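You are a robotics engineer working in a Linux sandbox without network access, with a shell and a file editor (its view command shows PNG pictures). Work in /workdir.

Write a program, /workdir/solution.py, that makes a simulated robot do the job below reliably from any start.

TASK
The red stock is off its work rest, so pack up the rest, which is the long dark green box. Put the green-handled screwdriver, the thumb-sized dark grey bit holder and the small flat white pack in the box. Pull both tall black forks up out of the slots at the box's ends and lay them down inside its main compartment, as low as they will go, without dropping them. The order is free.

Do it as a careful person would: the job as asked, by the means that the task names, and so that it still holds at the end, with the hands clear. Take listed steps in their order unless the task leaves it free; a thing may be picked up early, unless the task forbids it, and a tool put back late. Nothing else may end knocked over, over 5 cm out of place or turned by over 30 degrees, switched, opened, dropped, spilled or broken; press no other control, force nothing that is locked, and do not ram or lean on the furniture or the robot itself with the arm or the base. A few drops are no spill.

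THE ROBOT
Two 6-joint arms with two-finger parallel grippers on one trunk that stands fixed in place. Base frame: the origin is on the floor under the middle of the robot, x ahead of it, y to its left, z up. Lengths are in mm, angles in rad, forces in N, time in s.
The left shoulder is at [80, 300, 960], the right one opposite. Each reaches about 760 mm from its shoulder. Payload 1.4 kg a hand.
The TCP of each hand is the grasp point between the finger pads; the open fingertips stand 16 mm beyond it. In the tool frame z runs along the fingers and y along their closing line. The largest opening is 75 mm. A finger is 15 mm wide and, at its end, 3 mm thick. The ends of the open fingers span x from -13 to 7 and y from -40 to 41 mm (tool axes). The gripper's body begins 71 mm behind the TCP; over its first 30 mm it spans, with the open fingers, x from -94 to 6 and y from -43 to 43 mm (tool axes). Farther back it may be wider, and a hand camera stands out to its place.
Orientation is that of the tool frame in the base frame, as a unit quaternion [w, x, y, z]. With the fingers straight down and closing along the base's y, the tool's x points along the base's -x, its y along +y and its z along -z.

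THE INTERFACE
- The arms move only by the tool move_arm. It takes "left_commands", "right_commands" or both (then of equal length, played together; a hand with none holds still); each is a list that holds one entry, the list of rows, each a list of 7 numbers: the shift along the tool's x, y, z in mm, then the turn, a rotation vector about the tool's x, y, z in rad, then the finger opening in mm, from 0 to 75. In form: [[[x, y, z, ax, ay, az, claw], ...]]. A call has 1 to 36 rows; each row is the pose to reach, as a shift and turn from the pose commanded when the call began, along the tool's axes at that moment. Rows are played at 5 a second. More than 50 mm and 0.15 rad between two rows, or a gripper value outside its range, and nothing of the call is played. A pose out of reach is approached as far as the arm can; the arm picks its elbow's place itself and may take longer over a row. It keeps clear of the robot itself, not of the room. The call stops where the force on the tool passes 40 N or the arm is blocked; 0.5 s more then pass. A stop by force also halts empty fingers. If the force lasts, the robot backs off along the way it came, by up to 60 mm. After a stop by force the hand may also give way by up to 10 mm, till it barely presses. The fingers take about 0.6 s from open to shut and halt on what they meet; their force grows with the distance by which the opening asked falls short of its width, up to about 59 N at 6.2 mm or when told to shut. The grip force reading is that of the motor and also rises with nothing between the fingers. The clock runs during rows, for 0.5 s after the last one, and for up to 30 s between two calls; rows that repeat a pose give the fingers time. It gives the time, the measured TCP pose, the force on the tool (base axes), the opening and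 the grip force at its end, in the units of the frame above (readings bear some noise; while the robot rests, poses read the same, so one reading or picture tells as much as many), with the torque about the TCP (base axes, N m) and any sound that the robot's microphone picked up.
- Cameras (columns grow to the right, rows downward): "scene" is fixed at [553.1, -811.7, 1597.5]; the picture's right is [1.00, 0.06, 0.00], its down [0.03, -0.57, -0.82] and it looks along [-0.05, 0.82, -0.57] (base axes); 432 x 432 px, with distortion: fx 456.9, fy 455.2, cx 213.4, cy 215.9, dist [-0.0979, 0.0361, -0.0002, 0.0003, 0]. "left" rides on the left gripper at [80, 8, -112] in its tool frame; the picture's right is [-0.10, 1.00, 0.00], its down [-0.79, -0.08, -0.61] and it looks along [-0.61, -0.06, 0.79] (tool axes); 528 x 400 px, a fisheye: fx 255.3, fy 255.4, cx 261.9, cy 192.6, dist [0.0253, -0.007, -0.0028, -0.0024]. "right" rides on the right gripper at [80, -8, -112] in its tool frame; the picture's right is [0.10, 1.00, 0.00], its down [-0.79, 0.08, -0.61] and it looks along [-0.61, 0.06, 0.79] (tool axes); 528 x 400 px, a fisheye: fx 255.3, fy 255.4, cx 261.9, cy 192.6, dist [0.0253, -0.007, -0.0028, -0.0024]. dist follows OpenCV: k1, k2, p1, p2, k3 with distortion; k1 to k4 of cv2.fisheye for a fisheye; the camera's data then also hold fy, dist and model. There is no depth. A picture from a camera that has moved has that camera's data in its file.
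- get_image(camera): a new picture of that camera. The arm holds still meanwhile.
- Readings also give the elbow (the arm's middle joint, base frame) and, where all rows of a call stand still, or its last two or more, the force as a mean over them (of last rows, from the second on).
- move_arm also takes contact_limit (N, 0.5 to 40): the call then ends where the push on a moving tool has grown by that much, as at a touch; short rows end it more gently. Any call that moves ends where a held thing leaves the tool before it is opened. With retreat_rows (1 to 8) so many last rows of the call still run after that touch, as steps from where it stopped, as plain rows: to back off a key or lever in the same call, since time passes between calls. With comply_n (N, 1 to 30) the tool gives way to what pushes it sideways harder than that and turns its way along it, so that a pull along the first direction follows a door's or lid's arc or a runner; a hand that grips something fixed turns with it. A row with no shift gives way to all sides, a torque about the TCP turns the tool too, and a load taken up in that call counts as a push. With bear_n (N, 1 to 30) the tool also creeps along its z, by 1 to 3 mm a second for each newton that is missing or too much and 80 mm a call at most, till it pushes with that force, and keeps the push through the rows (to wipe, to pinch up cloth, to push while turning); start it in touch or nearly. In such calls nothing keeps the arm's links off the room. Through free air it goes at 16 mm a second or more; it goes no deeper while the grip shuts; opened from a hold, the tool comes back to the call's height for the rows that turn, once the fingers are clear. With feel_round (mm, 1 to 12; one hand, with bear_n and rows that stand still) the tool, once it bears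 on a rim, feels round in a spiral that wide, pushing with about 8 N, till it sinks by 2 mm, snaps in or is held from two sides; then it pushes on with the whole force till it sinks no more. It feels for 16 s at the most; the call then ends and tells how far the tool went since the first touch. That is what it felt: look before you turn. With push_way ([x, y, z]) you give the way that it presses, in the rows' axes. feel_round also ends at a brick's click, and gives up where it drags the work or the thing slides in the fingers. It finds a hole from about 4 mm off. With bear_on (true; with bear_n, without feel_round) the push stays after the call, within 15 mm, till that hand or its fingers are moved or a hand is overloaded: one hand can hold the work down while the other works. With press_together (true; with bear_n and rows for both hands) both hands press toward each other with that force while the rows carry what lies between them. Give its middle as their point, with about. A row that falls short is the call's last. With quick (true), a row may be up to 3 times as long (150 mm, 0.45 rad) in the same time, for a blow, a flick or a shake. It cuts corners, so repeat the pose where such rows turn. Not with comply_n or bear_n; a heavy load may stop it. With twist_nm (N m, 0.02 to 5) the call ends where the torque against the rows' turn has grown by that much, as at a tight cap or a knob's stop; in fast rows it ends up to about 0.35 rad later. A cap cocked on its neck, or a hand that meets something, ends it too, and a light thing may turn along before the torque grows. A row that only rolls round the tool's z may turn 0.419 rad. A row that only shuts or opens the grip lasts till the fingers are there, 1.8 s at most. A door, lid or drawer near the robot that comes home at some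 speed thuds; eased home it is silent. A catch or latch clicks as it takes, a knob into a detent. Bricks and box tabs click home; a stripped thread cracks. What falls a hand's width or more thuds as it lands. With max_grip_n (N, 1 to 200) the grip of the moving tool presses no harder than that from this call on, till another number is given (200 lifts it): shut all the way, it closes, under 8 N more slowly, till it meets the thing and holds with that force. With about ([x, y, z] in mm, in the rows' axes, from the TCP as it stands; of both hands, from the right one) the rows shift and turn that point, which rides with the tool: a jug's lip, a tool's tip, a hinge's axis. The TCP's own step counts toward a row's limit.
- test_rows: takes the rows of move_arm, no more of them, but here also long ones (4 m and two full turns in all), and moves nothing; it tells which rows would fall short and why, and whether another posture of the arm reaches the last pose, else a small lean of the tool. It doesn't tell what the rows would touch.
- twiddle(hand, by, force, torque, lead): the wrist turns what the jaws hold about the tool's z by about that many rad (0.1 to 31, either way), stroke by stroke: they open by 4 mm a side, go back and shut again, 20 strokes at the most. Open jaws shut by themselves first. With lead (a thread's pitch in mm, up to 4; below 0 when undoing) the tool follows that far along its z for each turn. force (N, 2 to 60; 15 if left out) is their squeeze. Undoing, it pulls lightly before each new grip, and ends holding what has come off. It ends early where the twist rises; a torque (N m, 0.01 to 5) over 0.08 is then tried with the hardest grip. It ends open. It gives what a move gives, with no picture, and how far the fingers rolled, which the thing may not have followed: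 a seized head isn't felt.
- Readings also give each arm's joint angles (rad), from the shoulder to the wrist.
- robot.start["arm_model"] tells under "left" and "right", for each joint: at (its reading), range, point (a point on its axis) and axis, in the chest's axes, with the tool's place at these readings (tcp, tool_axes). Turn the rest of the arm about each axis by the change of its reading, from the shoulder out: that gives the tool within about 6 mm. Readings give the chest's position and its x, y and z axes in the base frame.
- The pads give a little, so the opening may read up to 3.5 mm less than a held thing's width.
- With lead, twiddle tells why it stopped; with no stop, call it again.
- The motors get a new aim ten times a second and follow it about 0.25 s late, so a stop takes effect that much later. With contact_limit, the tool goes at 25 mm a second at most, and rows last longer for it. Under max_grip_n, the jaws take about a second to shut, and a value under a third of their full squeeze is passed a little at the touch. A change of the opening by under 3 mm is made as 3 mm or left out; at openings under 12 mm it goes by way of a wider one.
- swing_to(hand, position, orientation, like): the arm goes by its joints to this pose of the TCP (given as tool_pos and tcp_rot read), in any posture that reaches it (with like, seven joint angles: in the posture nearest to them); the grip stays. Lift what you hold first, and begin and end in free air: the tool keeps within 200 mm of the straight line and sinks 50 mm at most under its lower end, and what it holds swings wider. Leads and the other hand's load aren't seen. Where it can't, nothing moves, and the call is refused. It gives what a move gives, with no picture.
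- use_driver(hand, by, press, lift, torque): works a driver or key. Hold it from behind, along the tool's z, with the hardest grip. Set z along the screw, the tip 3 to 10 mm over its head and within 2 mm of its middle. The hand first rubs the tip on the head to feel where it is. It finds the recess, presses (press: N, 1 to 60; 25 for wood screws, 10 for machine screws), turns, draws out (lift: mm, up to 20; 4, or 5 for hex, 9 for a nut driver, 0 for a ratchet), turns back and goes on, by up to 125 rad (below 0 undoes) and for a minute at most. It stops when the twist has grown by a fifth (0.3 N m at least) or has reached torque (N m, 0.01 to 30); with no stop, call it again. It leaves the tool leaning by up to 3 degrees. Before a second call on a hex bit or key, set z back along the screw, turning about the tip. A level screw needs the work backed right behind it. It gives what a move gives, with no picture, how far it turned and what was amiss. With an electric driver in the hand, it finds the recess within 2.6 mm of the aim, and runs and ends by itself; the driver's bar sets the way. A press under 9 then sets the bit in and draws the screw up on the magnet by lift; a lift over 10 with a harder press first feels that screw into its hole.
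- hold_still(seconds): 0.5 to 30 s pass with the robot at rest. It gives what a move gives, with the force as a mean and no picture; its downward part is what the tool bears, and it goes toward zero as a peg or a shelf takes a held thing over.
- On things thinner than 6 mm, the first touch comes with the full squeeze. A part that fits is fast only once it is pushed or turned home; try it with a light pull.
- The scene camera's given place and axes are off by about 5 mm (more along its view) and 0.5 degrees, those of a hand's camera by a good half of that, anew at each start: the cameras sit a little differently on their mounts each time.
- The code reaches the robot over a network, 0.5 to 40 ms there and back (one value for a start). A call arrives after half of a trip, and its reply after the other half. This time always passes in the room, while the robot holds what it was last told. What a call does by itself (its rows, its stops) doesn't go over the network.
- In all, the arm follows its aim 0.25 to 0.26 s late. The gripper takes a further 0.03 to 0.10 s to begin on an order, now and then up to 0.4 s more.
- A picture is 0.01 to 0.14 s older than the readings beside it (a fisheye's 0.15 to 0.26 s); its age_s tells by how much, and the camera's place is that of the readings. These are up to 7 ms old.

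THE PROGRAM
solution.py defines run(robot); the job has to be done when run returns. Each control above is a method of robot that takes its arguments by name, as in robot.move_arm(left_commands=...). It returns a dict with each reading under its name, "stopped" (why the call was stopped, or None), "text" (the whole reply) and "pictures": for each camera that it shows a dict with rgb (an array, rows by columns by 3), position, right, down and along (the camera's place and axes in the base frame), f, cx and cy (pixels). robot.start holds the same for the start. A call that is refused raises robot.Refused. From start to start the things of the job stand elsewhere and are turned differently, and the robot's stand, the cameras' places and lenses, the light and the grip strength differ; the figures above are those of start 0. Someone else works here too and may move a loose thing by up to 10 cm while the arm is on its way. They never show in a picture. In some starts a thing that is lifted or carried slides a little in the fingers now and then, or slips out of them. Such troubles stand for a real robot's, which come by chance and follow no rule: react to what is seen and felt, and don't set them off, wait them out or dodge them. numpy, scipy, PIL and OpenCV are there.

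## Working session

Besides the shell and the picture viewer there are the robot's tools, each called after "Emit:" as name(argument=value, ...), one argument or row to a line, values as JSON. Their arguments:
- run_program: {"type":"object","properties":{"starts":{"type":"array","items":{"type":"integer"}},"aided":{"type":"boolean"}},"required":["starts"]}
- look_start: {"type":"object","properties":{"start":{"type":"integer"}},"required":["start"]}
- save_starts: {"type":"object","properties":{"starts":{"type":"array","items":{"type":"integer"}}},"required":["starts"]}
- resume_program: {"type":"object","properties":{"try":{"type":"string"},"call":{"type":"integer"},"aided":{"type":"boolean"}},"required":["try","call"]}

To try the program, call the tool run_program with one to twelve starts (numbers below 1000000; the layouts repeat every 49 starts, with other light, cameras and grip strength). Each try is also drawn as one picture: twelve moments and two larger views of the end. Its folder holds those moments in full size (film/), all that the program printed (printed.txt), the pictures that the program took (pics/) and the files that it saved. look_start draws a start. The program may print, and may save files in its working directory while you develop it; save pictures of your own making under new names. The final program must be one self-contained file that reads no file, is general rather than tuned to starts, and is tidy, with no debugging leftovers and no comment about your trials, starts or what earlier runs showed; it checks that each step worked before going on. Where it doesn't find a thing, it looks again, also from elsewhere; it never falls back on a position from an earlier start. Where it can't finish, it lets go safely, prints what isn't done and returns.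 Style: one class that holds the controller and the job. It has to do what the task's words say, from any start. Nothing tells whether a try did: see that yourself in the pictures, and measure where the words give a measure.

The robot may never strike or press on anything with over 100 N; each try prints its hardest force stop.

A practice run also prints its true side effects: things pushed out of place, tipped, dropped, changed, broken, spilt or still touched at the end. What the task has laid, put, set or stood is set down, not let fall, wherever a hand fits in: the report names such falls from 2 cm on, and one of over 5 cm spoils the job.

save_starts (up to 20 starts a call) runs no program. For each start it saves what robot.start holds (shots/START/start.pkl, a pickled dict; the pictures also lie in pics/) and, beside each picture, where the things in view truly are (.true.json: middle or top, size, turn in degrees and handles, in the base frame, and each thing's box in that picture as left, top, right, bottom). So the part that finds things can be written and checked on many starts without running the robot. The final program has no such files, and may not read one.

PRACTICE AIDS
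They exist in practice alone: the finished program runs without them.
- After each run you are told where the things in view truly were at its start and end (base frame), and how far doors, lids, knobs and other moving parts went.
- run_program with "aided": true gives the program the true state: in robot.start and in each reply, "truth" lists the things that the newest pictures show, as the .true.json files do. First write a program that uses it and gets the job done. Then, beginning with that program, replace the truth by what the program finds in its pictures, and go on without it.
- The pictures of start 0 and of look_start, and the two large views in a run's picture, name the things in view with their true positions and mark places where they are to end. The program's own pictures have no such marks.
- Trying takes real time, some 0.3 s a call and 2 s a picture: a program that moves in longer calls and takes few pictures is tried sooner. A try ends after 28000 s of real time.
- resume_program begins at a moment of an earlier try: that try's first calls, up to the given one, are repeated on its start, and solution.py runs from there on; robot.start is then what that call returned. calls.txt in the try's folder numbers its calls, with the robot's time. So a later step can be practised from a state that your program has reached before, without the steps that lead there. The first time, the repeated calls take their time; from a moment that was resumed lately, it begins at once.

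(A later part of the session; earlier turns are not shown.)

```bash
cd /workdir; cat src/see.py src/hands.py src/cans.py
```

```text
    # Seeing

    def look(self, camera):
        """A new picture with all that is needed to measure in it."""
        if camera in SIDE:
            self.call('hold_still', seconds=0.7)
        view = dict(self.call('get_image', camera=camera)['pictures'][camera], camera=camera, q=np.zeros(6))
        view['mount'] = shift(*view['position'])
        view['mount'][:3, :3] = Rotation.from_matrix(np.c_[view['right'], view['down'], view['along']]).as_matrix()
        if camera in SIDE:
            view['q'] = self.reading(camera)
            view['mount'] = inv(fk(SIDE[camera], view['q'])) @ view['mount']
        view['grey'] = 255 * (view['rgb'].mean(2).astype(np.float32) / 255) ** 0.65
        smooth = cv2.GaussianBlur(view['grey'], (0, 0), 0.7)
        view['slope'] = np.dstack([cv2.Sobel(smooth, -1, 1, 0), cv2.Sobel(smooth, -1, 0, 1)]) / 8
        view['mask'] = self.unhidden(view)
        return view

    def eyes(self, views, error=None, play=0.0):
        """The true poses of the cameras that took the pictures."""
        errors = np.array([(error or self.error)[view['camera']] for view in views])
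        side, q = np.array([SIDE.get(view['camera'], 0) for view in views]), np.array([view['q'] for view in views])
        tools = np.where(side[:, None, None], fk(side, q + sag(q) + errors[:, :6] + play), np.eye(4))
        return tools @ np.array([view['mount'] for view in views]) @ from_twist(errors[:, 6:])

    def unhidden(self, view):
        """The part of a picture that lies within the lens's circle and shows no part of the robot."""
        mask = np.zeros(view['grey'].shape, np.uint8)
        cv2.circle(mask, (int(view['cx']), int(view['cy'])), 288, 1, -1)
        to_eye = inv(self.eyes([view])[0])
        for hand in SIDE:
            for part in hand_parts(self.width(hand)):
                hide(view, mask, apply(to_eye @ self.pose(hand), part))
            for middle, radius in zip(apply(to_eye, self.balls(hand, self.joints(hand))), BALLS[:, 4]):
                if middle[2] > 2 * radius:
                    size = 1.2 * view['f'] * radius / np.linalg.norm(middle)
                    cv2.circle(mask, project(view, middle).astype(int).tolist(), int(size), 0, -1)
        return cv2.erode(mask, np.ones((11, 11)), borderValue=0)

    def fit(self, views, pose, edges, freedom, reaches=(6, 3, 2), matches=None, slop=1):
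        """A thing's pose refined on its edges, and the share of them that show.

        With rays matched between the pictures, the errors of arms and cameras are fitted as well."""
        known = np.concatenate(list(self.error.values()))
        spread = np.r_[np.array(freedom) + 1e-6, np.tile(slop * PLAY, len(views)), np.concatenate(list(CAMERAS.values()))]
        spread = spread[:None if matches else -len(known)]

        def unpack(x):
            error = dict(zip(CAMERAS, (x[-len(known):] if matches else known).reshape(-1, 12)))
            return pose @ from_twist(x[:6]), self.eyes(views, error, x[6:6 + 6 * len(views)].reshape(-1, 6)), error

        def residuals(x):
            T, eyes, _ = unpack(x)
            misses = [0.5 * edge_miss((inv(eyes) @ T)[owners], *found)] if len(owners) else []
            return 255 * np.concatenate(misses + ([ray_miss(eyes[matches[0]], matches[1])] if matches else [[]]))

        x, owners, expected = np.zeros(len(spread)), [], 1
        if matches:
            x = least_squares(residuals, x, spread, (16, 8, 4, 2, 1))
        for reach in reaches:
            T, eyes, _ = unpack(x)
            seen = [find_edges(view, inv(eye) @ T, edges, reach) for view, eye in zip(views, eyes)]
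            owners = np.repeat(np.arange(len(views)), [len(rays) for _, rays, _ in seen])
            found = [np.concatenate([each[k] for each in seen]) for k in (0, 1)]
            expected = sum(each[2] for each in seen)
            if len(owners) < 10:
                return pose, 0.0
            x = least_squares(residuals, x, spread, (reach / 3, reach / 4))
        T, _, self.error = unpack(x)
        return T, (abs(residuals(x)[:len(owners)]) < 0.6).sum() / expected

    def hunt(self, views, seeds, edges, reach, spans=(1.5, 4), size=240):
        """The pose whose outline stands out best, within `reach` (x, y and turn) of one of the seeds."""
        seeds, to_eyes = np.reshape(seeds, (-1, 4, 4)), inv(self.eyes(views))

        def poses(X):
            return seeds[X[..., 0].astype(int)] @ shift(X[..., 1], X[..., 2]) @ turn('z', X[..., 3])

        def score(X):
            return sum(contrast(view, T @ poses(X), edges, spans) for view, T in zip(views, to_eyes))

        return poses(search(score, [0, *np.negative(reach)], [len(seeds) - 0.01, *reach], size)[0])

    def locate(self, views, seeds, edges, reach, size, leading=None):
        """Hunts for a thing on a level top in the leading pictures, and fits it to all, either way round."""
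        pose = self.hunt(views[:leading], seeds, edges[::2], reach, size=size)
        reach = 0.2 * np.ptp(edges[:, 0, 0]), 6, 0.2
        ends = [self.hunt(views[:leading], pose @ turn('z', yaw), edges, reach, size=80) for yaw in (0, np.pi)]
        fits = [self.fit(views, T, edges, (3, 3, 1, 0, 0, 0.1), (8, 4, 2), slop=4) for T in ends]
        return max(fits, key=lambda fit: fit[1])

    def clearest(self, views, spot):
        """The pictures, beginning with the one that shows most round a spot and from closest by."""
        def merit(view):
            ring = apply(inv(self.eyes([view])[0]) @ spot, lathe([(20, 20), (20, 50)])).reshape(-1, 3)
            return sample(view['mask'], project(view, ring)).mean() ** 3 / np.linalg.norm(ring[0])

        return sorted(views, key=merit, reverse=True)

    def rest_edges(self):
        forks = np.concatenate([BOX_EDGES[:0]] + [moved(T, SHAPES[name]['edges']) for name, T in self.standing.items()])
        return np.r_[BOX_EDGES, forks[forks[:, 0, 2] > RIM + 5]]

    def find_box(self):
        """Finds the box roughly, anywhere on the bench ahead, from the scene camera."""
        views, edges = [self.look('scene')], self.rest_edges()
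        self.box = self.hunt(views, shift(620, range(-300, 301, 100), BENCH), edges[::4], (200, 70, 0.4), (3, 8), 1000)
        self.box = self.hunt(views, self.box, edges[::2], (60, 60, 0.2), size=600)
        self.box, share = self.fit(views, self.box, edges, (10, 10, 0, 0, 0, 0.03), (4, 2))
        self.note('box', share, to_twist(self.box))
        if share < 0.2:
            raise Trouble('the box is not to be seen')

    def check_box(self, views):
        """Makes sure that the box is where it was; if it is not, finds it again."""
        edges = self.rest_edges()
        box, share = self.fit(views, self.box, edges, (5, 5, 0, 0, 0, 0.01))
        self.note('check box', share, to_twist(inv(self.box) @ box))
        if share < 0.3:
            other = self.hunt(views, self.box, edges[::3], (120, 120, 0.5), (2, 6), 600)
            other, better = self.fit(views, other, edges, (5, 5, 0, 0, 0, 0.02))
            box = other if better > share + 0.1 else box
        if np.linalg.norm(apply(box - self.box, [[0, -250, 0], [0, 250, 0]]), axis=1).max() > 6:
            self.box = box
            raise Trouble('the box has moved')

    def vantage(self, hand, eye, target, room=35.0):
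        """Brings a hand's camera close to `eye`, with `target` in the clear; both are in the box frame."""
        def score(q):
            T = fk(SIDE[hand], q)
            camera = inv(self.box) @ T @ shift(80, 0, -112)
            aim = unit(apply(inv(camera), [target])[:, 0]) @ unit(np.array([-0.25, 0, 1]))
            clear, slack = self.room(hand, T, 75.0)
            return (-np.linalg.norm(camera[:, :3, 3] - eye, axis=1) - 900 * (1 - aim)
                    + 10 * np.minimum(clear - room, 0) + 30 * np.minimum(slack - 6, 0))

        q, _ = search(score, *(np.array([[-50, -30, 35, -80, 15, -112], [70, 80, 150, 80, 165, 112]]) * DEG))
        self.go(hand, fk(SIDE[hand], q), room)
        return self.look(hand)

    def calibrate(self):
        """Shows each hand's camera the room in unlike postures and fits the errors of arms and cameras."""
        views, points, pairs, rays = [], [], [], []

        def add(view):
            views.append(view)
            points.append(features(view))
            for i, other in enumerate(points[:-1]):
                rays.extend(match(other, points[-1]))
                pairs.extend([(i, len(points) - 1)] * (len(rays) - len(pairs)))

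        def fit(views, reaches):
            return self.fit(views, self.box, self.rest_edges(), (20, 20, 2, 0, 0, 0.05), reaches,
                            (np.array(pairs), np.array(rays)))

        for hand, side in SIDE.items():
            for posture in POSTURES:
                self.go(hand, fk(side, posture), 45)
                add(self.look(hand))
            fit(views, ())
            self.box = self.hunt(views, self.box, self.rest_edges()[::3], (50, 50, 0.05))
            for y in (20, 130):
                add(self.vantage(hand, (-180, side * y, 290), (0, side * (100 - 2 * y), 20), 45))
            self.park(hand)
        self.box, share = fit(views, (8, 5, 3, 2))
        self.note('cal', share, to_twist(self.box), {k: np.r_[e[:6] / DEG, e[6:9]] for k, e in self.error.items()})
        if share < 0.25:
            raise Trouble('the hands do not see the box well')
        scene, edges = self.look('scene'), self.rest_edges()
        seen = self.hunt([scene], self.box, edges[::2], (50, 50, 0.06))
        seen, _ = self.fit([scene], seen, edges, (10, 10, 6, 0.01, 0.01, 0.03), (4, 3, 2))
        self.error['scene'][6:] = to_twist(inv(scene['mount']) @ self.box @ inv(seen) @ self.eyes([scene])[0])
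        return views

    def find_cans(self, views):
        """Finds the cans in the box, the clearer one first, and hides it from the search for the other."""
        views = [dict(view, mask=view['mask'].copy()) for view in views]
        missing = set(CANS)
        while missing:
            found = {}
            for name in missing:
                lying, edges = SHAPES[name]['lies'][0]
                pose, share = self.locate(views, self.box @ shift(0, range(-160, 161, 80), FLOOR), edges, (80, 55, np.pi), 600)
                found[name] = share, pose @ lying
            name = max(found, key=lambda name: found[name][0])
            share, pose = found[name]
            if share < 0.15:
                break
            missing.remove(name)
            self.packed[name] = inv(self.box) @ pose
            for view, eye in zip(views, self.eyes(views)):
                hide(view, view['mask'], apply(inv(eye) @ pose, 1.15 * SHAPES[name]['outer']))
        self.note('cans', {k: (T[:3, 3], np.arctan2(T[1, 2], T[0, 2]) / DEG) for k, T in self.packed.items()})
        self.map_box()

    def spots(self, views, dark, height):
        """Places on the strip, best first, where the pictures agree on something small, dark or pale, at a height."""
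        points, total, count = apply(inv(self.box) @ self.site, np.insert(STRIP, 2, height, -1)), 0, 0.5
        for view, eye in zip(views, inv(self.box) @ self.eyes(views)):
            size = int(45 * view['f'] / eye[2, 3])
            blobs = cv2.morphologyEx(cv2.GaussianBlur(view['grey'], (0, 0), 0.8),
                                     cv2.MORPH_BLACKHAT if dark else cv2.MORPH_TOPHAT, np.ones((size, size)))
            local = apply(inv(eye), points)
            pixels = project(view, local)
            seen = sample(view['mask'], pixels) * (local[..., 2] > 0)
            for level, margin in ((height, -12), (RIM, 4)):
                x, y, _ = np.moveaxis(points + (eye[:3, 3] - points) * (level - height) / (eye[2, 3] - height), -1, 0)
                seen *= rounded(x, y, 134, 293, 50) > margin
            total, count = total + seen * np.tanh(sample(blobs, pixels) / (100 if dark else 40)), count + seen
        score = ndimage.gaussian_filter(total / count, 1.5)
        peaks = (score == ndimage.maximum_filter(score, 13)) & (score > 0.15)
        peaks[:, [0, -1]] = False
        return self.site @ shift(*STRIP[peaks][np.argsort(-score[peaks])].T)

    def find_item(self, name, views):
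        """A small thing's pose on the strip, however it lies, or None."""
        found = [(0.4, None)]
        others = [block for thing, block in self.blocks.items() if thing in ITEMS]
        for k, (attitude, edges) in enumerate(SHAPES[name]['lies']):
            spots = self.spots(views, name != 'pack', attitude[2, 3] * (2 if name == 'pack' else 1))
            reach = 0.5 * np.ptp(edges[:, 0, 0]) + 4
            for spot in [T for T in spots if all(block_distance(*block, T[:3, 3]) > 8 for block in others)][:4]:
                pose, share = self.locate(self.clearest(views, spot), spot @ turn('z', np.arange(8) * np.pi / 4), edges,
                                          (reach, 16, 0.45), 320, 1)
                self.note('candidate', name, round(share, 2), (inv(self.box) @ spot)[:2, 3], to_twist(inv(self.box) @ pose) * [1, 1, 1, 57.3, 57.3, 57.3], attitude[:3, 2])
                found.append((share - 0.1 * (k > 0), pose @ attitude))
        return max(found, key=lambda each: each[0])[1]

    def find_items(self, wanted):
        """Looks along the strip, from other places each time, for the small things not yet packed."""
        self.sweeps += 1
        views = []
        for y in np.arange(-290, 200, 140) + (0, 50, -50, 25)[self.sweeps % 4]:
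            eye, target = apply(inv(self.box) @ self.site, [(-280, y, 270), (-220, y, 0)])
            hand = 'left' if self.site[1, 3] + y > 0 else 'right'
            self.park(OTHER[hand])
            views.append(self.vantage(hand, eye, target))
        self.park(hand)
        views.append(self.look('scene'))
        for name in ITEMS:
            self.lying.pop(name, None)
            self.blocks.pop(name, None)
        for name in ITEMS:
            pose = None if name in self.packed else self.find_item(name, views)
            if pose is not None:
                self.lying[name], self.blocks[name] = pose, bounds(name, pose)
        if wanted not in self.lying:
            raise Trouble('it is not to be seen on the bench')

    def refind(self, name, pose, views):
        """Where a small thing or a can shows from close by; it may seem a little off in any direction."""
        attitude, edges = max(SHAPES[name]['lies'], key=lambda lie: lie[0][2, :3] @ pose[2, :3])
        before = pose @ inv(attitude)
        spin = 0.1 * (name == 'pack' or attitude[2, 2] < 0.5)
        pose = self.hunt(views, before, edges, (8, 8, spin), size=64)
        pose, share = self.fit(views, pose, edges, (3, 3, 1, 0, 0, spin), (4, 2))
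        self.note('refind', name, share, to_twist(inv(before) @ pose) * [1, 1, 1, 57.3, 57.3, 57.3])
        if share < 0.25:
            raise Trouble('it is no longer where it was')
        sight = unit(pose[:3, 3] - self.eyes(views)[0, :3, 3])
        return shift(*sight * (sight @ (before - pose)[:3, 3])) @ pose @ attitude

    # Taking and putting

    def holder(self, name):
        return next((hand for hand, (thing, _) in self.held.items() if thing == name), None)

    def approach(self, hand, target, opening):
        """Goes to where the way into a tight place begins, and gives that way."""
        way = self.way_out(hand, target, opening)[::-1]
        self.go(hand, way[0])
        return way

    def withdraw(self, hand, least=4):
        self.follow(hand, self.way_out(hand, self.pose(hand), self.width(hand), least)[1:], give_up=40)

    def take(self, hand, name, pose, grasp, opening, locate):
        """Closes a hand on a thing, after a last look at it from close by."""
        self.grip(hand, opening)
        way = self.approach(hand, pose @ grasp, opening)
        seen = locate([self.look(hand)])
        way = seen @ inv(pose) @ way
        if np.linalg.norm((way[-1] - pose @ grasp)[:3, 3]) > 12:
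            raise Trouble('it is no longer where it was')
        if not self.follow(hand, way[1:]) or self.settle(hand, way[-1]) > 7:
            raise Trouble('the hand does not get to it')
        width = self.grip(hand, 0, max_grip_n=200 if name in FORKS else 30)
        if not -6 < width - np.ptp(SHAPES[name]['outer'] @ grasp[:3, 1]) < 3:
            self.grip(hand, opening)
            raise Trouble('the fingers did not close on it')
        self.held[hand] = name, grasp

    def lower(self, hand, target, within):
        """Brings a held thing down into the box, once it is seen that the box is still there."""
        way = self.approach(hand, target, self.width(hand))
        views = [self.look(hand), self.look('scene')]
        self.check_box(views)
        if self.held[hand][0] in FORKS and self.locate_held(hand, views) > 8:
            raise Trouble('it has slid in the fingers')
        self.follow(hand, way[1:])
        miss = self.settle(hand, way[-1])
        self.check_hold(hand)
        self.note('lowered', miss)
        if miss > within:
            raise Trouble('something is in the way in the box')

    # Making room

    def best_tool(self, poses, score, low, high):
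        """The hand that does best, and the tool's pose for it."""
        found = {hand: search(lambda X: score(hand, X), low, high, 240, 30) for hand in SIDE}
        hand = max(found, key=lambda hand: found[hand][1])
        self.note('tool', hand, found[hand][1], found[hand][0])
        if found[hand][1] < -60:
            raise Trouble('no hand gets to it')
        self.park(OTHER[hand])
        return hand, poses(found[hand][0][None])[0]

    def draw_can(self, name, distance):
        """Grips a can and draws it along the floor, base first."""
        pose = self.box @ self.packed[name]
        place = pose @ shift(z=-distance)
        attitude = shift(*-pose[:3, 3]) @ pose

        def grasps(X):
            flip, along, about, lean, depth = X.T
            tool = turn('z', np.arctan2(pose[1, 2], pose[0, 2]) + np.pi * np.floor(flip)) @ turn('x', about) @ turn('y', lean)
            return shift(z=along) @ inv(attitude) @ tool @ DOWN @ shift(3, 0, -depth)

        def score(hand, X):
            value = fitness(*self.room(hand, np.array([pose, place])[:, None] @ grasps(X), 75.0)).min(0)
            return value - 0.03 * abs(X[:, 1]) - 0.3 * X[:, 4]

        self.map_box(name)
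        hand, grasp = self.best_tool(grasps, score, (0, -55, -1, -1, 0), (1.99, 35, 1, 1, 8))
        self.map_box()
        self.take(hand, name, pose, grasp, 75.0, lambda views: self.refind(name, pose, views))
        goal = shift(*(place - pose)[:3, 3]) @ self.pose(hand)
        self.follow(hand, between(self.pose(hand), goal, 6)[1:], give_up=25)
        self.settle(hand, goal)
        self.where('can')
        self.packed[name] = inv(self.box) @ self.pose(hand) @ inv(self.held.pop(hand)[1])
        self.follow(hand, self.pose(hand)[None], self.width(hand) + 4)
        self.grip(hand, 75)
        self.map_box()
        self.withdraw(hand)
        return hand

    def roll_can(self, name, distance):
        """Pushes a can's near end toward the box's left end with the closed fingertips."""
        pose, (half, radius) = self.packed[name], CANS[name][-1]
        frame = self.box @ shift(*pose[:3, 3]) @ turn('z', np.arctan(pose[1, 2] / pose[0, 2]))

        def touches(X):
            heading, tilt, roll, along, height = X.T
            T = shift(along, 0, height) @ turn('z', heading) @ turn('y', -tilt) @ DOWN @ turn('z', roll) @ shift(3, 0, -16)
            x, y, z = np.moveaxis(apply(T, np.concatenate(hand_parts(0.0))), -1, 0)
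            ahead = np.where((abs(z) < radius) & (abs(x) < half + 8), y + np.sqrt(abs(radius ** 2 - z ** 2)), -radius)
            first = np.arange(len(X)), ahead.argmax(1)
            return shift(y=-ahead[first]) @ T, abs(z[first]) + 0.3 * abs(x[first] + 0.65 * half)

        def score(hand, X):
            T, off = touches(X)
            return fitness(*self.room(hand, frame @ shift(y=[[-10], [distance]]) @ T, 0.0)).min(0) - off

        self.map_box(name)
        hand, touch = self.best_tool(lambda X: touches(X)[0], score, (-2, 0, -2.5, 15 - half, -12), (1.5, 1.2, 2.5, 0, 5))
        self.map_box()
        self.grip(hand, 0)
        stroke = frame @ shift(y=np.r_[-10, np.linspace(0, distance, 7)]) @ touch
        way = self.approach(hand, stroke[0], 0.0)
        seen = self.refind(name, self.box @ pose, [self.look(hand)])
        way, stroke = (shift(*(seen - self.box @ pose)[:3, 3]) @ path for path in (way, stroke))
        if not self.follow(hand, way[1:]) or self.settle(hand, way[-1]) > 7:
            raise Trouble('the hand does not get to it')
        self.follow(hand, stroke[1:], give_up=20)
        self.where('can')
        self.packed[name] = inv(self.box) @ self.pose(hand) @ inv(frame @ touch) @ self.box @ pose
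        self.map_box()
        self.withdraw(hand)
        self.grip(hand, 75)
        return hand
```

```bash
cd /workdir; cat src/forks.py src/items.py src/job.py src/run.py
```

```text
    # The forks

    def resting_places(self, name, way):
        """The lowest poses in the box's empty half, from the near wall to the far one, in which a fork lies with its
        prongs toward `way` times y, even if it lands a little off; and a cost for the height of each."""
        shape = SHAPES[name]
        points = np.r_[shape['outer'], shape['inner']] - [0, 0, FORK_MIDDLE]
        roll, pitch = np.mgrid[-8:17:4, -18:18.1:1.5].reshape(2, -1) * DEG
        tilts = turn('x', pitch) @ turn('y', roll) @ turn('x', -way * np.pi / 2)
        ground, _ = height_map({thing: pose for thing, pose in self.packed.items() if thing != 'screwdriver'})
        swollen, walls = ndimage.maximum_filter(ground, 5), distance_field(BOX_HEIGHTS)
        found = {}
        for yaw in np.arange(-12, 13, 4) * DEG:
            turned = turn('z', yaw) @ tilts
            offsets = apply(turned, points)
            i, j = cells(offsets)
            for x, y in itertools.product(range(-20, 41, 10), range(-130, -59, 5)):
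                at = i + int(x / CELL), j + int(y / CELL)
                heights = (swollen[at] - offsets[..., 2]).max(1)
                leaning = [(heights + off * turned[:, 2, 0]).argmin() for off in (-8, 8)]
                cost = (2 * heights + offsets[..., 2].max(1))[leaning].max() / 2 + 10 * abs(yaw)
                if cost < found.get(x, (200,))[0]:
                    heights = (ground[at] - offsets[..., 2]).max(1)
                    best = heights.argmin()
                    pose = shift(x, y, heights[best]) @ turned[best] @ shift(z=-FORK_MIDDLE)
                    swept = apply(shift(z=8) @ tilted(pose, way, np.arange(0, 50, 15) * DEG), shape['outer'])
                    cost += 4 * max(8 - field_distance(walls, swept[swept[..., 2] > 28]).min(), 0)
                    if cost < found.get(x, (200,))[0]:
                        found[x] = cost, pose
        return [np.array([found[x][k] for x in sorted(found)]) for k in (1, 0)]

    def grasp_fitness(self, hand, name, grasps):
        """Whether the pads lie well on a fork, the palm clears it, and it can be pulled like that if this hand is to."""
        shape = SHAPES[name]
        pads = apply(grasps, [[-3, 0, 10], [-3, 0, -5]])[:, :, None, ::2]
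        inset, inner = (np.linalg.norm(pads - shape[part][:, ::2], axis=-1).min(-1) for part in ('outer', 'inner'))
        value = 2 * np.minimum((inset * np.sign(9 - inner)).min(1) - 12, 0)
        value += 4 * np.minimum(-70 - apply(grasps, PALM)[..., 0].max(1), 0)
        if name in self.standing and hand == PULLS[name]:
            taking = self.box @ self.standing[name] @ grasps
            stages = np.array([taking @ shift(z=-40), taking, shift(z=PULL) @ taking])
            value += fitness(*self.room(hand, stages, 60.0, skip=[name])).min(0)
        return value

    def plan_release(self, hand, name, places, grasp=None):
        """Chooses one of the places, the grasp unless it is given, and the way to lay a fork down.

        No hand fits over a flat fork that far out. So its far edge is set down first; then the jaws open and
        the near edge rides down the lower finger, which goes as deep as the wall allows."""
        rests, costs = places
        way, half = np.sign(rests[0, 1, 2]), np.array(FORKS[name], float)
        flank = half[:half[:, 1].argmax() + 1]

        def poses(X):
            which, up, out, dip, first, last = X[:, :6].T
            rest = self.box @ rests[which.astype(int)]
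            held = edge_grasp(up, out, dip) if grasp is None else grasp + 0 * rest
            touch = tilted(rest, way, first) @ held
            crossing = held[:, 2, 3] - (held[:, 0, 3] + 54) * held[:, 2, 2] / held[:, 0, 2]
            edge = shift(-np.interp(crossing, flank[:, 1], flank[:, 0]), way * FORK_THICK / 2, crossing)
            free = from_twist(np.c_[0 * X[:, :3], X[:, 6:]]) @ touch
            free[:, :3, 3] = (tilted(rest, way, last) @ edge)[:, :3, 3]
            return held, touch, free @ shift(3, -way * 37.5, -16)

        def score(X):
            held, touch, free = poses(X)
            stages = np.array([shift(z=20) @ touch, touch, between(touch, free, 3)[1], free, free @ shift(z=-15)])
            openings = np.array([25, 25, 50, 75, 75])[:, None]
            value = fitness(*self.room(hand, stages, openings, skip=[name])).min(0)
            value += self.grasp_fitness(hand, name, held) if grasp is None else 0
            return (value - costs[X[:, 0].astype(int)] - X[:, 5] / DEG - X[:, 4] / DEG / 10
                    - 3 * np.linalg.norm(X[:, 6:], axis=1))

        low = [0, 40, 22, -30 * DEG, 15 * DEG, 4 * DEG] + [-0.4] * 3
        high = [len(rests) - 0.01, 160, 42, 45 * DEG, 65 * DEG, 50 * DEG] + [0.4] * 3
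        X, value = search(score, low, high, 240, 36)
        held, touch, free = (T[0] for T in poses(X[None]))
        self.note('release', name, hand, way, value, X * np.r_[1, 1, 1, [1 / DEG] * 6], apply(rests[int(X[0])], [[0, 0, 100]]))
        return {'hand': hand, 'rest': rests[int(X[0])], 'grasp': held, 'touch': touch, 'free': free, 'value': value,
                'excess': -value - costs.min()}

    def pull(self, hand, name, grasp):
        """Takes a fork by its near edge and draws it straight up out of its slot."""
        def locate(views):
            views.append(self.look('scene'))
            self.check_box(views)
            box, share = self.fit(views, self.box, self.rest_edges(), (3, 3, 2, 0, 0, 0.005))
            self.note('slot', share, to_twist(inv(self.box) @ box))
            return box @ self.standing[name]

        self.take(hand, name, self.box @ self.standing[name], grasp, 60.0, locate)
        start = self.pose(hand)
        for _ in range(20):
            risen = self.pose(hand)[2, 3] - start[2, 3]
            if risen > PULL - 6:
                del self.standing[name]
                return
            self.follow(hand, [shift(z=min(risen + 14, PULL)) @ start])
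        raise Trouble('it does not come out of its slot')

    def locate_held(self, hand, views):
        """Measures how a fork sits in the fingers, and tells how far that is from what was thought."""
        name, grasp = self.held[hand]
        edges = moved(inv(grasp), SHAPES[name]['edges'])
        pose, share = self.fit(views, self.pose(hand), edges, (4, 1, 4, 0.01, 0.1, 0.01))
        self.note('held', share, to_twist(inv(self.pose(hand)) @ pose) * np.r_[1, 1, 1, [1 / DEG] * 3])
        self.held[hand] = name, grasp @ inv(pose) @ self.pose(hand)
        return self.miss(hand, pose)

    def hand_over(self, giver, grasp):
        """Passes a fork to the other hand, which takes it by its other edge."""
        taker, (name, given) = OTHER[giver], self.held[giver]
        flip = turn('z', np.pi)

        def poses(X):
            return (self.box @ shift(*X[:, :3].T) @ turn('z', X[:, 3] - SIDE[giver] * np.pi / 2) @ turn('y', X[:, 4])
                    @ turn('x', X[:, 5]) @ shift(z=-FORK_MIDDLE))

        def score(X):
            value, arms = -np.linalg.norm(X[:, :3] - [-40, 0, 150], axis=1) / 20, []
            for hand, T, load in ((giver, poses(X) @ given, self.load(giver)), (taker, poses(X) @ flip @ grasp, None)):
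                clear, slack = self.room(hand, np.array([T, T @ shift(z=-60)]), 75.0, load)
                value += fitness(clear - 25, slack - 8).min(0)
                arms.append(self.balls(hand, ik(SIDE[hand], T)))
            apart = np.linalg.norm(arms[0][:, :, None] - arms[1][:, None], axis=-1) - BALLS[:, 4] - BALLS[:, 4:]
            return value + np.minimum(apart.min((1, 2)) - 40, 0)

        X, value = search(score, (-260, -250, 130, -1, -1, -2), (40, 250, 350, 1, 1, 2), 240, 30)
        self.note('hand over', value, X * np.r_[1, 1, 1, [1 / DEG] * 3])
        meeting = poses(X[None])[0] @ given
        self.go(giver, meeting)
        self.settle(giver, meeting, 4)
        pose = self.pose(giver) @ inv(given) @ flip
        self.blocks[name] = bounds(name, pose)

        def locate(views):
            seen, share = self.fit(views, pose, SHAPES[name]['edges'], (4, 4, 4, 0.02, 0.02, 0.02))
            self.note('offered', share, to_twist(inv(pose) @ seen) * np.r_[1, 1, 1, [1 / DEG] * 3])
            return seen

        self.take(taker, name, pose, grasp, 75.0, locate)
        del self.held[giver]
        for hand in (taker, giver):
            self.play(hand, self.pose(hand)[None])
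        self.grip(giver, 75)
        self.follow(giver, self.pose(giver) @ shift(z=[-20, -40, -60, -80]), give_up=40)
        self.blocks[name] = bounds(name, self.pose(taker) @ inv(grasp))
        self.park(giver)
        del self.blocks[name]

    def pack_fork(self, name):
        ways = [self.resting_places(name, way) for way in (1, -1)]
        ways = [places for places in ways if len(places[1]) and places[1].min() < min(p[1].min(initial=200) for p in ways) + 20]

        def best(hand, grasp=None):
            return max((self.plan_release(hand, name, places, grasp) for places in ways), key=lambda plan: plan['value'])

        if name in self.standing:
            hand = PULLS[name]
            self.park(OTHER[hand])
            plan = best(hand)
            grasp = plan['grasp']
            if plan['excess'] > 45:
                X, _ = search(lambda X: self.grasp_fitness(hand, name, edge_grasp(*X.T)) - abs(X[:, 0] - FORK_MIDDLE) / 20,
                              (60, 30, 0), (160, 42, 0.6))
                grasp = edge_grasp(*X)
            self.pull(hand, name, grasp)
        hand = self.holder(name)
        self.locate_held(hand, [self.look(hand), self.look('scene')])
        plan = best(hand, self.held[hand][1])
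        if plan['excess'] > 55:
            self.hand_over(hand, best(OTHER[hand])['grasp'])
            hand = OTHER[hand]
            self.locate_held(hand, [self.look(hand), self.look('scene')])
            plan = best(hand, self.held[hand][1])
        self.lower(hand, plan['touch'], 22)
        self.where('fork')
        del self.held[hand]
        self.follow(hand, between(self.pose(hand), plan['free'], 7)[1:], 75, give_up=25)
        self.settle(hand, plan['free'], 4)
        self.follow(hand, plan['free'] @ shift(z=[-8, -16]))
        self.packed[name] = plan['rest']
        self.map_box()
        self.withdraw(hand)
        self.look(hand)
        self.vantage(hand, (-150, -110 + SIDE[hand] * 60, 280), (20, -110, 50))
        self.park(hand)
        self.peek(None, 'fork', 'range box', 'degreaser can', 'oil spray', 'driver')

    # The small things

    def plan_item(self, hand, name, room, place=None):
        """Chooses a place on the box's floor where the hand gets low enough, unless a place is given, and the grasp,
        unless the thing is held already."""
        pose, points, swollen = self.lying[name], SHAPES[name]['outer'], ndimage.maximum_filter(self.ground, 5)
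        attitude = shift(*-pose[:3, 3]) @ pose
        lowest = FLOOR - apply(attitude, points)[:, 2].min()
        upright, grasp = abs(pose[2, 2]) > 0.7, self.held.get(hand, (name, None))[1]
        level = np.arctan2(*pose[1::-1, 0 if upright else 2])
        stride = np.pi / 2 if name == 'pack' else 1e-3 if upright else np.pi

        def poses(X):
            heading, pitch, lean, along, depth, x, y, yaw, tilt_x, tilt_y, fall = X.T
            yaw = yaw * np.sign(heading)
            heading = level + stride * np.floor(heading / stride)
            tool = turn('z', heading) @ turn('x', lean * (stride == np.pi)) @ turn('y', -pitch) @ DOWN
            held = shift(z=along) @ inv(attitude) @ tool @ shift(3, 0, -depth)
            held = held if grasp is None else grasp + 0 * held
            rest = turn('x', tilt_x) @ turn('y', tilt_y) @ turn('z', yaw - heading) @ attitude
            rest[:, :3, 3] = np.c_[x, y, FLOOR + fall - apply(rest, points)[..., 2].min(1)]
            return held, rest if place is None else place + 0 * rest, np.ptp(held[:, :3, 1] @ points.T, axis=1)

        def score(X):
            held, rest, width = poses(X)
            value = fitness(*self.room(hand, self.box @ rest @ held, width + 14, skip=['strip', name]))
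            if grasp is None:
                value += fitness(*self.room(hand, pose @ held, width + 26, skip=['strip', name]))
                value -= 0.1 * abs(X[:, 3]) + 0.5 * X[:, 4]
            spots = apply(rest, points)
            under = swollen[cells(spots)]
            value -= 2 * np.maximum(under - spots[..., 2], 0).max(1) + 40 * (under > 30).mean(1)
            tipped = abs(np.arcsin(0.999 * rest[:, 2, 2]) - np.arcsin(0.999 * attitude[2, 2]))
            return value - (rest[:, 2, 3] - lowest) - 20 * tipped

        low, high = np.array([(-2 * np.pi, 2 * np.pi), (-1.1, 1.1), (-0.5, 0.5), ITEMS[name], (0, 7), *room, (-0.3, 2.6),
                              (-0.8, 0.8), (-0.8, 0.8), (1, 28)]).T
        X, value = search(score, low, high, 320, 50)
        held, rest, width = (each[0] for each in poses(X[None]))
        self.note('item', name, hand, value, X * [57.3, 57.3, 57.3, 1, 1, 1, 1, 57.3, 57.3, 57.3, 1])
        return {'hand': hand, 'rest': rest, 'grasp': held, 'width': width, 'value': value}

    def choose_item_plan(self, name):
        """The first good plan over the rooms and hands, or else the best one."""
        pose, holder, plans = self.lying[name], self.holder(name), []
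        for room in STANDING_ROOM if abs(pose[2, 2]) > 0.7 else LYING_ROOM:
            between_y = pose[1, 3] + 2 * (self.box[1, 3] + np.mean(room[1]))
            for hand in [holder] if holder else sorted(SIDE, key=lambda hand: -SIDE[hand] * between_y):
                plans.append(self.plan_item(hand, name, room))
                if plans[-1]['value'] > -19:
                    return plans[-1]
            if max(plan['value'] for plan in plans) > -30:
                break
        return max(plans, key=lambda plan: plan['value'])

    def plan_relay(self, name):
        """Plans to move a thing along the bench, without turning it, to a free spot that both arms reach."""
        pose = self.lying[name]
        x = self.site[0, 3] - 215
        places = [shift(x - pose[0, 3], y - pose[1, 3], 1) @ pose for y in (-40, 0, -80, 40, -120, 80)]
        others = [block for thing, block in self.blocks.items() if thing in ITEMS and thing != name]
        place = max(places, key=lambda T: min([70] + [block_distance(*block, T[:3, 3]) for block in others]))
        return self.plan_item('left' if pose[1, 3] > 0 else 'right', name, LYING_ROOM[0], inv(self.box) @ place)

    def move_item(self, name, plan):
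        hand = plan['hand']
        if plan['value'] < -75:
            raise Trouble('no hand can carry it there')
        if not self.holder(name):
            self.park(OTHER[hand])
            self.take(hand, name, self.lying[name], plan['grasp'], plan['width'] + 26,
                      lambda views: self.refind(name, self.lying[name], views))
            del self.blocks[name]
            self.withdraw(hand)
        self.lower(hand, self.box @ plan['rest'] @ plan['grasp'], 14)
        del self.held[hand]
        self.follow(hand, self.pose(hand)[None], self.width(hand) + 4)
        self.grip(hand, plan['width'] + 14)
        self.follow(hand, self.pose(hand) @ shift(z=[-12]))

    def pack_item(self, name):
        if name not in self.lying:
            self.find_items(name)
        plan = self.choose_item_plan(name)
        if plan['value'] < -35 and not self.holder(name) and abs(self.lying[name][1, 3]) > 125:
            relay = self.plan_relay(name)
            self.move_item(name, relay)
            self.blocks[name] = bounds(name, self.box @ relay['rest'])
            self.withdraw(relay['hand'])
            self.find_items(name)
            plan = self.choose_item_plan(name)
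        self.move_item(name, plan)
        self.packed[name] = plan['rest']
        self.map_box()
        self.withdraw(plan['hand'])
        self.peek(plan['hand'], 'driver', 'patch pack', 'holder', 'range box')

    # The job

    def survey(self):
        """Finds the box, calibrates the arms and finds what is kept in the box."""
        self.find_box()
        self.blocks = {'strip': (self.box @ shift(-220), np.array([85, 400, 55])),
                       'left end': (self.box @ shift(0, 700), np.array([300, 350, 100])),
                       'right end': (self.box @ shift(0, -750), np.array([300, 350, 100]))}
        for hand in SIDE:
            self.grip(hand, 75)
            self.play(hand, [shift(-15, 0, max(BENCH + 110 - self.pose(hand)[2, 3], 0)) @ self.pose(hand)])
        self.park('right')
        views = self.calibrate()
        self.site = self.box
        self.find_cans([view for view, eye in zip(views, inv(self.box) @ self.eyes(views)) if eye[0, 3] > -340])

    def recover(self):
        """Gets both hands into free air after a step has failed, and forgets where loose things were seen."""
        for hand in SIDE:
            if self.room(hand, self.pose(hand), self.width(hand), self.load(hand))[0] < 15:
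                self.withdraw(hand, 2)
        self.lying = {name: pose for name, pose in self.lying.items() if self.holder(name)}

    def attempt(self, what, step, tries):
        for k in range(tries):
            try:
                if k:
                    self.recover()
                step()
                return True
            except (Trouble, self.robot.Refused) as trouble:
                print(f'{what}: {trouble}')
        return False

    def run(self):
        if self.attempt('survey', self.survey, 3):
            for name in [*ITEMS, *FORKS]:
                pack = self.pack_item if name in ITEMS else self.pack_fork
                self.attempt(name, lambda: name in self.packed or pack(name), 5)
            for hand in SIDE:
                self.attempt(f'{hand} arm', lambda: self.park(hand), 2)
        left_out = [name for name in [*ITEMS, *FORKS] if name not in self.packed]
        print('Not packed: ' + ', '.join(left_out) if left_out else 'All is packed.')


def run(robot):
    Packer(robot).run()
```

```bash
cd /workdir; cat dev/debug.py dev/exp6.py dev/exp7.py dev/mockrun.py dev/common.py dev/replay.py dev/t35.py
```

```text
import builtins, copy, pickle, time, traceback
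LOG = open('debug.txt', 'w') if __name__ != 'mock' else None


def dprint(*a):
    builtins.print(*a, file=LOG, flush=True)


def print(*a):
    builtins.print(*a)
    if LOG: dprint('!!', *a)


np.set_printoptions(precision=1, suppress=True, linewidth=200)


class Debug(Packer):
    def __init__(self, robot):
        self.log = [('start', {}, robot.start, None)]
        self.clock = time.time()
        self.notes = {}
        super().__init__(robot)

    def call(self, name, **arguments):
        reply = super().call(name, **arguments)
        self.log.append((name, arguments, reply, dict(last={a: b for a, b in self.state.items() if a not in ('pictures', 'truth')},
                        error={h: e.copy() for h, e in self.error.items()}, box=self.box.copy(), blocks=dict(self.blocks), own=self.own())))
        head = '%3d %4.0fs' % (len(self.log) - 1, time.time() - self.clock)
        if name == 'move_arm':
            h = 'left' if 'left_commands' in arguments else 'right'
            odd = [l for l in reply['text'].split('\n') if not l.startswith(('time', 'left_', 'right_', 'chest', 'left joints', 'right joints'))]
            dprint(head, h[0], 'n', len(arguments[h + '_commands'][0]), 'at', (inv(self.box) @ self.pose(h))[:3, 3], 'q', np.round(self.joints(h) / DEG), 'F', reply[h + '_wrist_force'],
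                  'w', reply[h + '_grip_width'], reply[h + '_grip_force'], reply['stopped'] or '', odd or '')
        else:
            dprint(head, name, arguments)
        return reply

    def own(self):
        return copy.deepcopy({k: v for k, v in self.__dict__.items() if k not in ('robot', 'state', 'log', 'clock', 'notes', 'field', 'ground')})

    def restore(self, skip=0):
        """takes over the own state of the logged run that has these very readings, from `skip` pictures later"""
        import glob, os
        for f in sorted(glob.glob('/workdir/runs/*/calls.txt'), reverse=True):
            folder = os.path.dirname(f)
            if not any(k in folder for k in RESUME): continue
            x = pickle.load(open(folder + '/log.pkl', 'rb'))
            for i, (n, _, r, _) in enumerate(x):
                if n != 'get_image' and abs(r.get('time', -9) - self.state['time']) < 0.3 and all(
                        np.allclose(r[h + '_joint angles'], self.state[h + '_joint angles'], atol=0.01) for h in SIDE):
                    self.log = x[:i + 1]
                    self.__dict__.update(x[min(i + 1 + skip, len(x) - 1)][3]['own'])
                    self.lag = x[min(i + 1, len(x) - 1)][3]['own']['lag']
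                    self.map_box()
                    builtins.print('restored', folder, i)
                    return
        raise RuntimeError('no log found')

    def peek(self, hand, *names):
        if hand: self.look(hand)
        self.look('scene')
        self.where(*names)

    def where(self, *names):
        truth = next((r['truth'] for _, _, r, _ in self.log[::-1] if r.get('truth')), None)
        if not truth: return
        box = np.array(self.truth('range box')['centre']) * [1, 1, 0] + [0, 0, 900]
        for t in truth:
            if any(n in t['name'] for n in names):
                dprint('   = %-20s' % t['name'], np.array(t['centre']) - (box if 'box' not in t['name'] else 0), {k: t[k] for k in ('yaw', 'tilt', 'foot_top_z', 'now') if k in t})

    def note(self, name, *values):
        self.notes.setdefault(name, []).append((len(self.log) - 1,) + values)
        if name != 'candidate' or values[1] > 0.35: dprint('   #', name, *values)

    def truth(self, name):
        for _, _, reply, _ in self.log[::-1]:
            for t in reply.get('truth') or []:
                if name in t['name']:
                    return t

    def dump(self):
        pickle.dump(self.log, open('log.pkl', 'wb'))
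        pickle.dump(self.notes, open('notes.pkl', 'wb'))


RESUME, SKIP = [], 0


def run(robot):
    p = Debug(robot)
    try:
        if robot.start['time'] > 1:
            p.restore(SKIP)
            p.survey = lambda: None
        p.run()
    except Exception:
        print(traceback.format_exc()[-700:])
    builtins.print('tops', [(p.truth(n) or {}).get('foot_top_z') for n in ('wide rest', 'narrow rest')], '%.0f s real' % (time.time() - p.clock))
    p.dump()


RESUME = ['017_start103', '017_start104', '017_start106', '017_start109']


def run(robot):
    p = Debug(robot)
    try:
        if robot.start['time'] > 1:
            p.restore(1)
        else:
            p.survey()
        hand = p.draw_can('oil can', 36)
        p.peek(hand, 'can', 'range box', 'jag', 'button')
        hand = p.roll_can('degreaser', 36)
        p.peek(hand, 'can', 'range box', 'jag', 'button')
        for hand in SIDE: p.park(hand)
        p.peek(None, 'can', 'range box', 'jag', 'button')
    except Exception:
        print(traceback.format_exc()[-700:])
    p.dump()
import sys,os; sys.path.insert(0,'/workdir/dev')
from mock import *
from t26 import lying,truepose
g={'__name__':'mock'}; exec(compile(open('/workdir/solution.py').read(),'/workdir/solution.py','exec'),g)
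V=os.environ.get('V')
class M(g['Debug']):
    def find_box(p): p.box=shift(*p.truth('range box')['centre'][:2],900)
    def calibrate(p):
        for h in SIDE: p.park(h)
        return [dict(camera='left',q=PARKED,mount=np.eye(4))]
    def find_cans(p,v): p.packed={'degreaser':lying(24.8,1.6,26,26),'oil can':lying(4,116,-93,30.5)}; p.map_box()
    def look(p,c): return None
    def where(p,*a): pass
    def check_box(p,v): pass
    def plan_relay(p,name):
        r=super().plan_relay(name); p.moved={name:p.box@r['rest']}; return r
    moved={}
    def find_item(p,name,views):
        if name in p.moved: return p.moved[name]
        T=truepose(name,{t['name']:t for t in p.robot.start['truth']})
        return p.box@shift(-232,172,12.5)@turn('z',167.5*DEG)@turn('y',np.pi/2) if name=='screwdriver' else T
    def refind(p,name,pose,views): return pose
    def fit(p,views,pose,*a,**k): return pose,1.
    def hunt(p,views,pose,*a,**k): return pose
    def grip(p,hand,opening,**k):
        w=super().grip(hand,opening,**k)
        if opening==0 and k: w=p.state[hand+'_grip_width']=p.expect
        return w
    def take(p,hand,name,pose,grasp,*a):
        p.expect=np.ptp(SHAPES[name]['outer']@grasp[:3,1])-1; return super().take(hand,name,pose,grasp,*a)
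    def call(p,name,**k):
        r=g['Packer'].call(p,name,**k); return r
    def follow(p,hand,path,*a,**k):
        c,s=p.room(hand,np.array(path),p.width(hand),p.load(hand),['strip'])
        if V: print('   follow',hand,np.round(c).astype(int),'slack %.0f'%s.min(),'%.0fs'%(time.time()-p.clock))
        return super().follow(hand,path,*a,**k)
    def peek(p,*a): pass
    def pack_fork(p,name):
        if not os.environ.get('NF'): super().pack_fork(name)
    def dump(p): print('%.0fs'%(time.time()-p.clock))
import time
g['Debug']=M
for n in sys.argv[1:]: print('START',n); g['run'](Mock(int(n)))
import pickle, json, glob, os, numpy as np, cv2
def starts():
    return sorted(int(os.path.basename(p)) for p in glob.glob('/workdir/shots/*') if os.path.exists(p+'/start.pkl'))
def load(s):
    d=pickle.load(open(f'/workdir/shots/{s}/start.pkl','rb'))
    T={}
    for c in ['scene','left','right']:
        for t in json.load(open(f'/workdir/shots/{s}/pics/000_{c}.true.json'))['things']:
            T.setdefault(t['name'],t)
    return d,T
def save(name,rgb):
    cv2.imwrite(f'/workdir/view/{name}.png',np.ascontiguousarray(rgb[...,::-1]))
def up(rgb,k):
    return cv2.resize(rgb,None,fx=k,fy=k,interpolation=cv2.INTER_CUBIC)
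def sheet(ims,n):
    h=max(i.shape[0] for i in ims); w=max(i.shape[1] for i in ims)
    rows=(len(ims)+n-1)//n
    o=np.zeros((rows*h,n*w,3),np.uint8)
    for k,i in enumerate(ims):
        o[k//n*h:k//n*h+i.shape[0],k%n*w:k%n*w+i.shape[1]]=i
    return o
def label(im,t):
    im=np.ascontiguousarray(im).copy()
    cv2.putText(im,str(t),(5,20),0,0.6,(255,255,0),2); return im
def rundir(n):
    n,_,s=str(n).partition(':'); return sorted(glob.glob(f'/workdir/runs/{int(n):03d}_'+(f'start{s}' if s else '*')))[0]
def log(n): return pickle.load(open(rundir(n)+'/log.pkl','rb'))
def pics(n):
    L=pickle.load(open(rundir(n)+'/log.pkl','rb')); o=[]
    for i,(name,k,r,x) in enumerate(L):
        if name=='get_image':
            c=k['camera']; p=dict(r['pictures'][c]); p.update(i=i,cam=c,state=x['last'],truth=r.get('truth')); o.append(p)
    return o
def gam(im,g=0.6): return (255*(im/255.)**g).astype(np.uint8)
def grid(im,x0,y0,sx,sy,step=20):
    im=np.ascontiguousarray(im).copy()
    for x in range(-1000,1400,step):
        u=int(round((x-x0)/sx))
        if 0<=u<im.shape[1]: im[::4,u]=(255,0,0); cv2.putText(im,str(x),(u+1,10),0,0.35,(255,255,0))
        u=int(round((x-y0)/sy))
        if 0<=u<im.shape[0]: im[u,::4]=(255,0,0); cv2.putText(im,str(x),(0,u-1),0,0.35,(255,255,0))
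    return im
import time
from common import *
from lib import *
np.set_printoptions(precision=1,suppress=True,linewidth=200)
class Still:
    """answers get_image from given pictures"""
    def __init__(s,start): s.start=start; s.pics=start['pictures']
    def hold_still(s,**k): return {}
    def get_image(s,camera): return dict(pictures={camera:s.pics[camera]})
def viewof(p,pic):
    p.state=pic['state']; p.robot.pics={pic['cam']:pic}; return p.look(pic['cam'])
def show(p):
    for c,w in p.error.items(): print('  ',c,w[:6]/DEG,'mount',w[6:9],w[9:]/DEG)
def twist(T): return to_twist(T)*[1,1,1,1/DEG,1/DEG,1/DEG]
def overlay(p,v,pose,edges,k=2,im=None,col=(255,0,0),g=.6):
    im=up(gam(v['rgb'],g),k) if im is None else im
    px,out,seen=silhouette(v,inv(p.eyes([v])[0])@pose,edges)
    for u in ((px[seen]+.5)*k-.5): cv2.circle(im,tuple(np.round(u).astype(int).tolist()),k//2,col,-1)
    return im
def tint(v):
    im=gam(v['rgb']).copy(); im[v['mask']==0,0]=160; return im
from replay import *
import sys
class P(Packer):
    def note(s,*a): print('    ',*a)
def setup(run,ids):
    L=log(run); Q={p['i']:p for p in pics(run)}
    p=P(Still(L[0][2])); p.__dict__.update(L[ids[-1]+1][3]['own']); p.map_box()
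    return p,[viewof(p,Q[i]) for i in ids],Q
if __name__=='__main__':
  ims=[]
  for run,ids in (('14:14',(50,53,56)),('14:14',(201,205,209)),('14:11',(50,54,57))):
    p,views,Q=setup(run,ids); print(run,ids,p.box[:3,3])
    print({t['name']:np.array(t['centre'])-p.box[:3,3] for t in Q[ids[0]]['truth'] if any(k in t['name'] for k in ('hex driver','bit holder','patch pack'))})
    others=[]; im=[None]*3
    for name in STOWING:
        t=time.time(); pose=p.find_item(name,views,others); print(name,None if pose is None else twist(inv(p.box)@pose),'%.1fs'%(time.time()-t))
        if pose is not None:
            others.append(bounds(name,pose))
            a,e=max(SHAPES[name]['lies'],key=lambda l:l[0][2,:3]@pose[2,:3])
            im=[overlay(p,v,pose@inv(a),e,2,i) for v,i in zip(views,im)]
    ims+=[i[:800] for i in im[1:]]
  save('a',cv2.resize(sheet(ims,2),None,fx=.7,fy=.7,interpolation=cv2.INTER_AREA))
```

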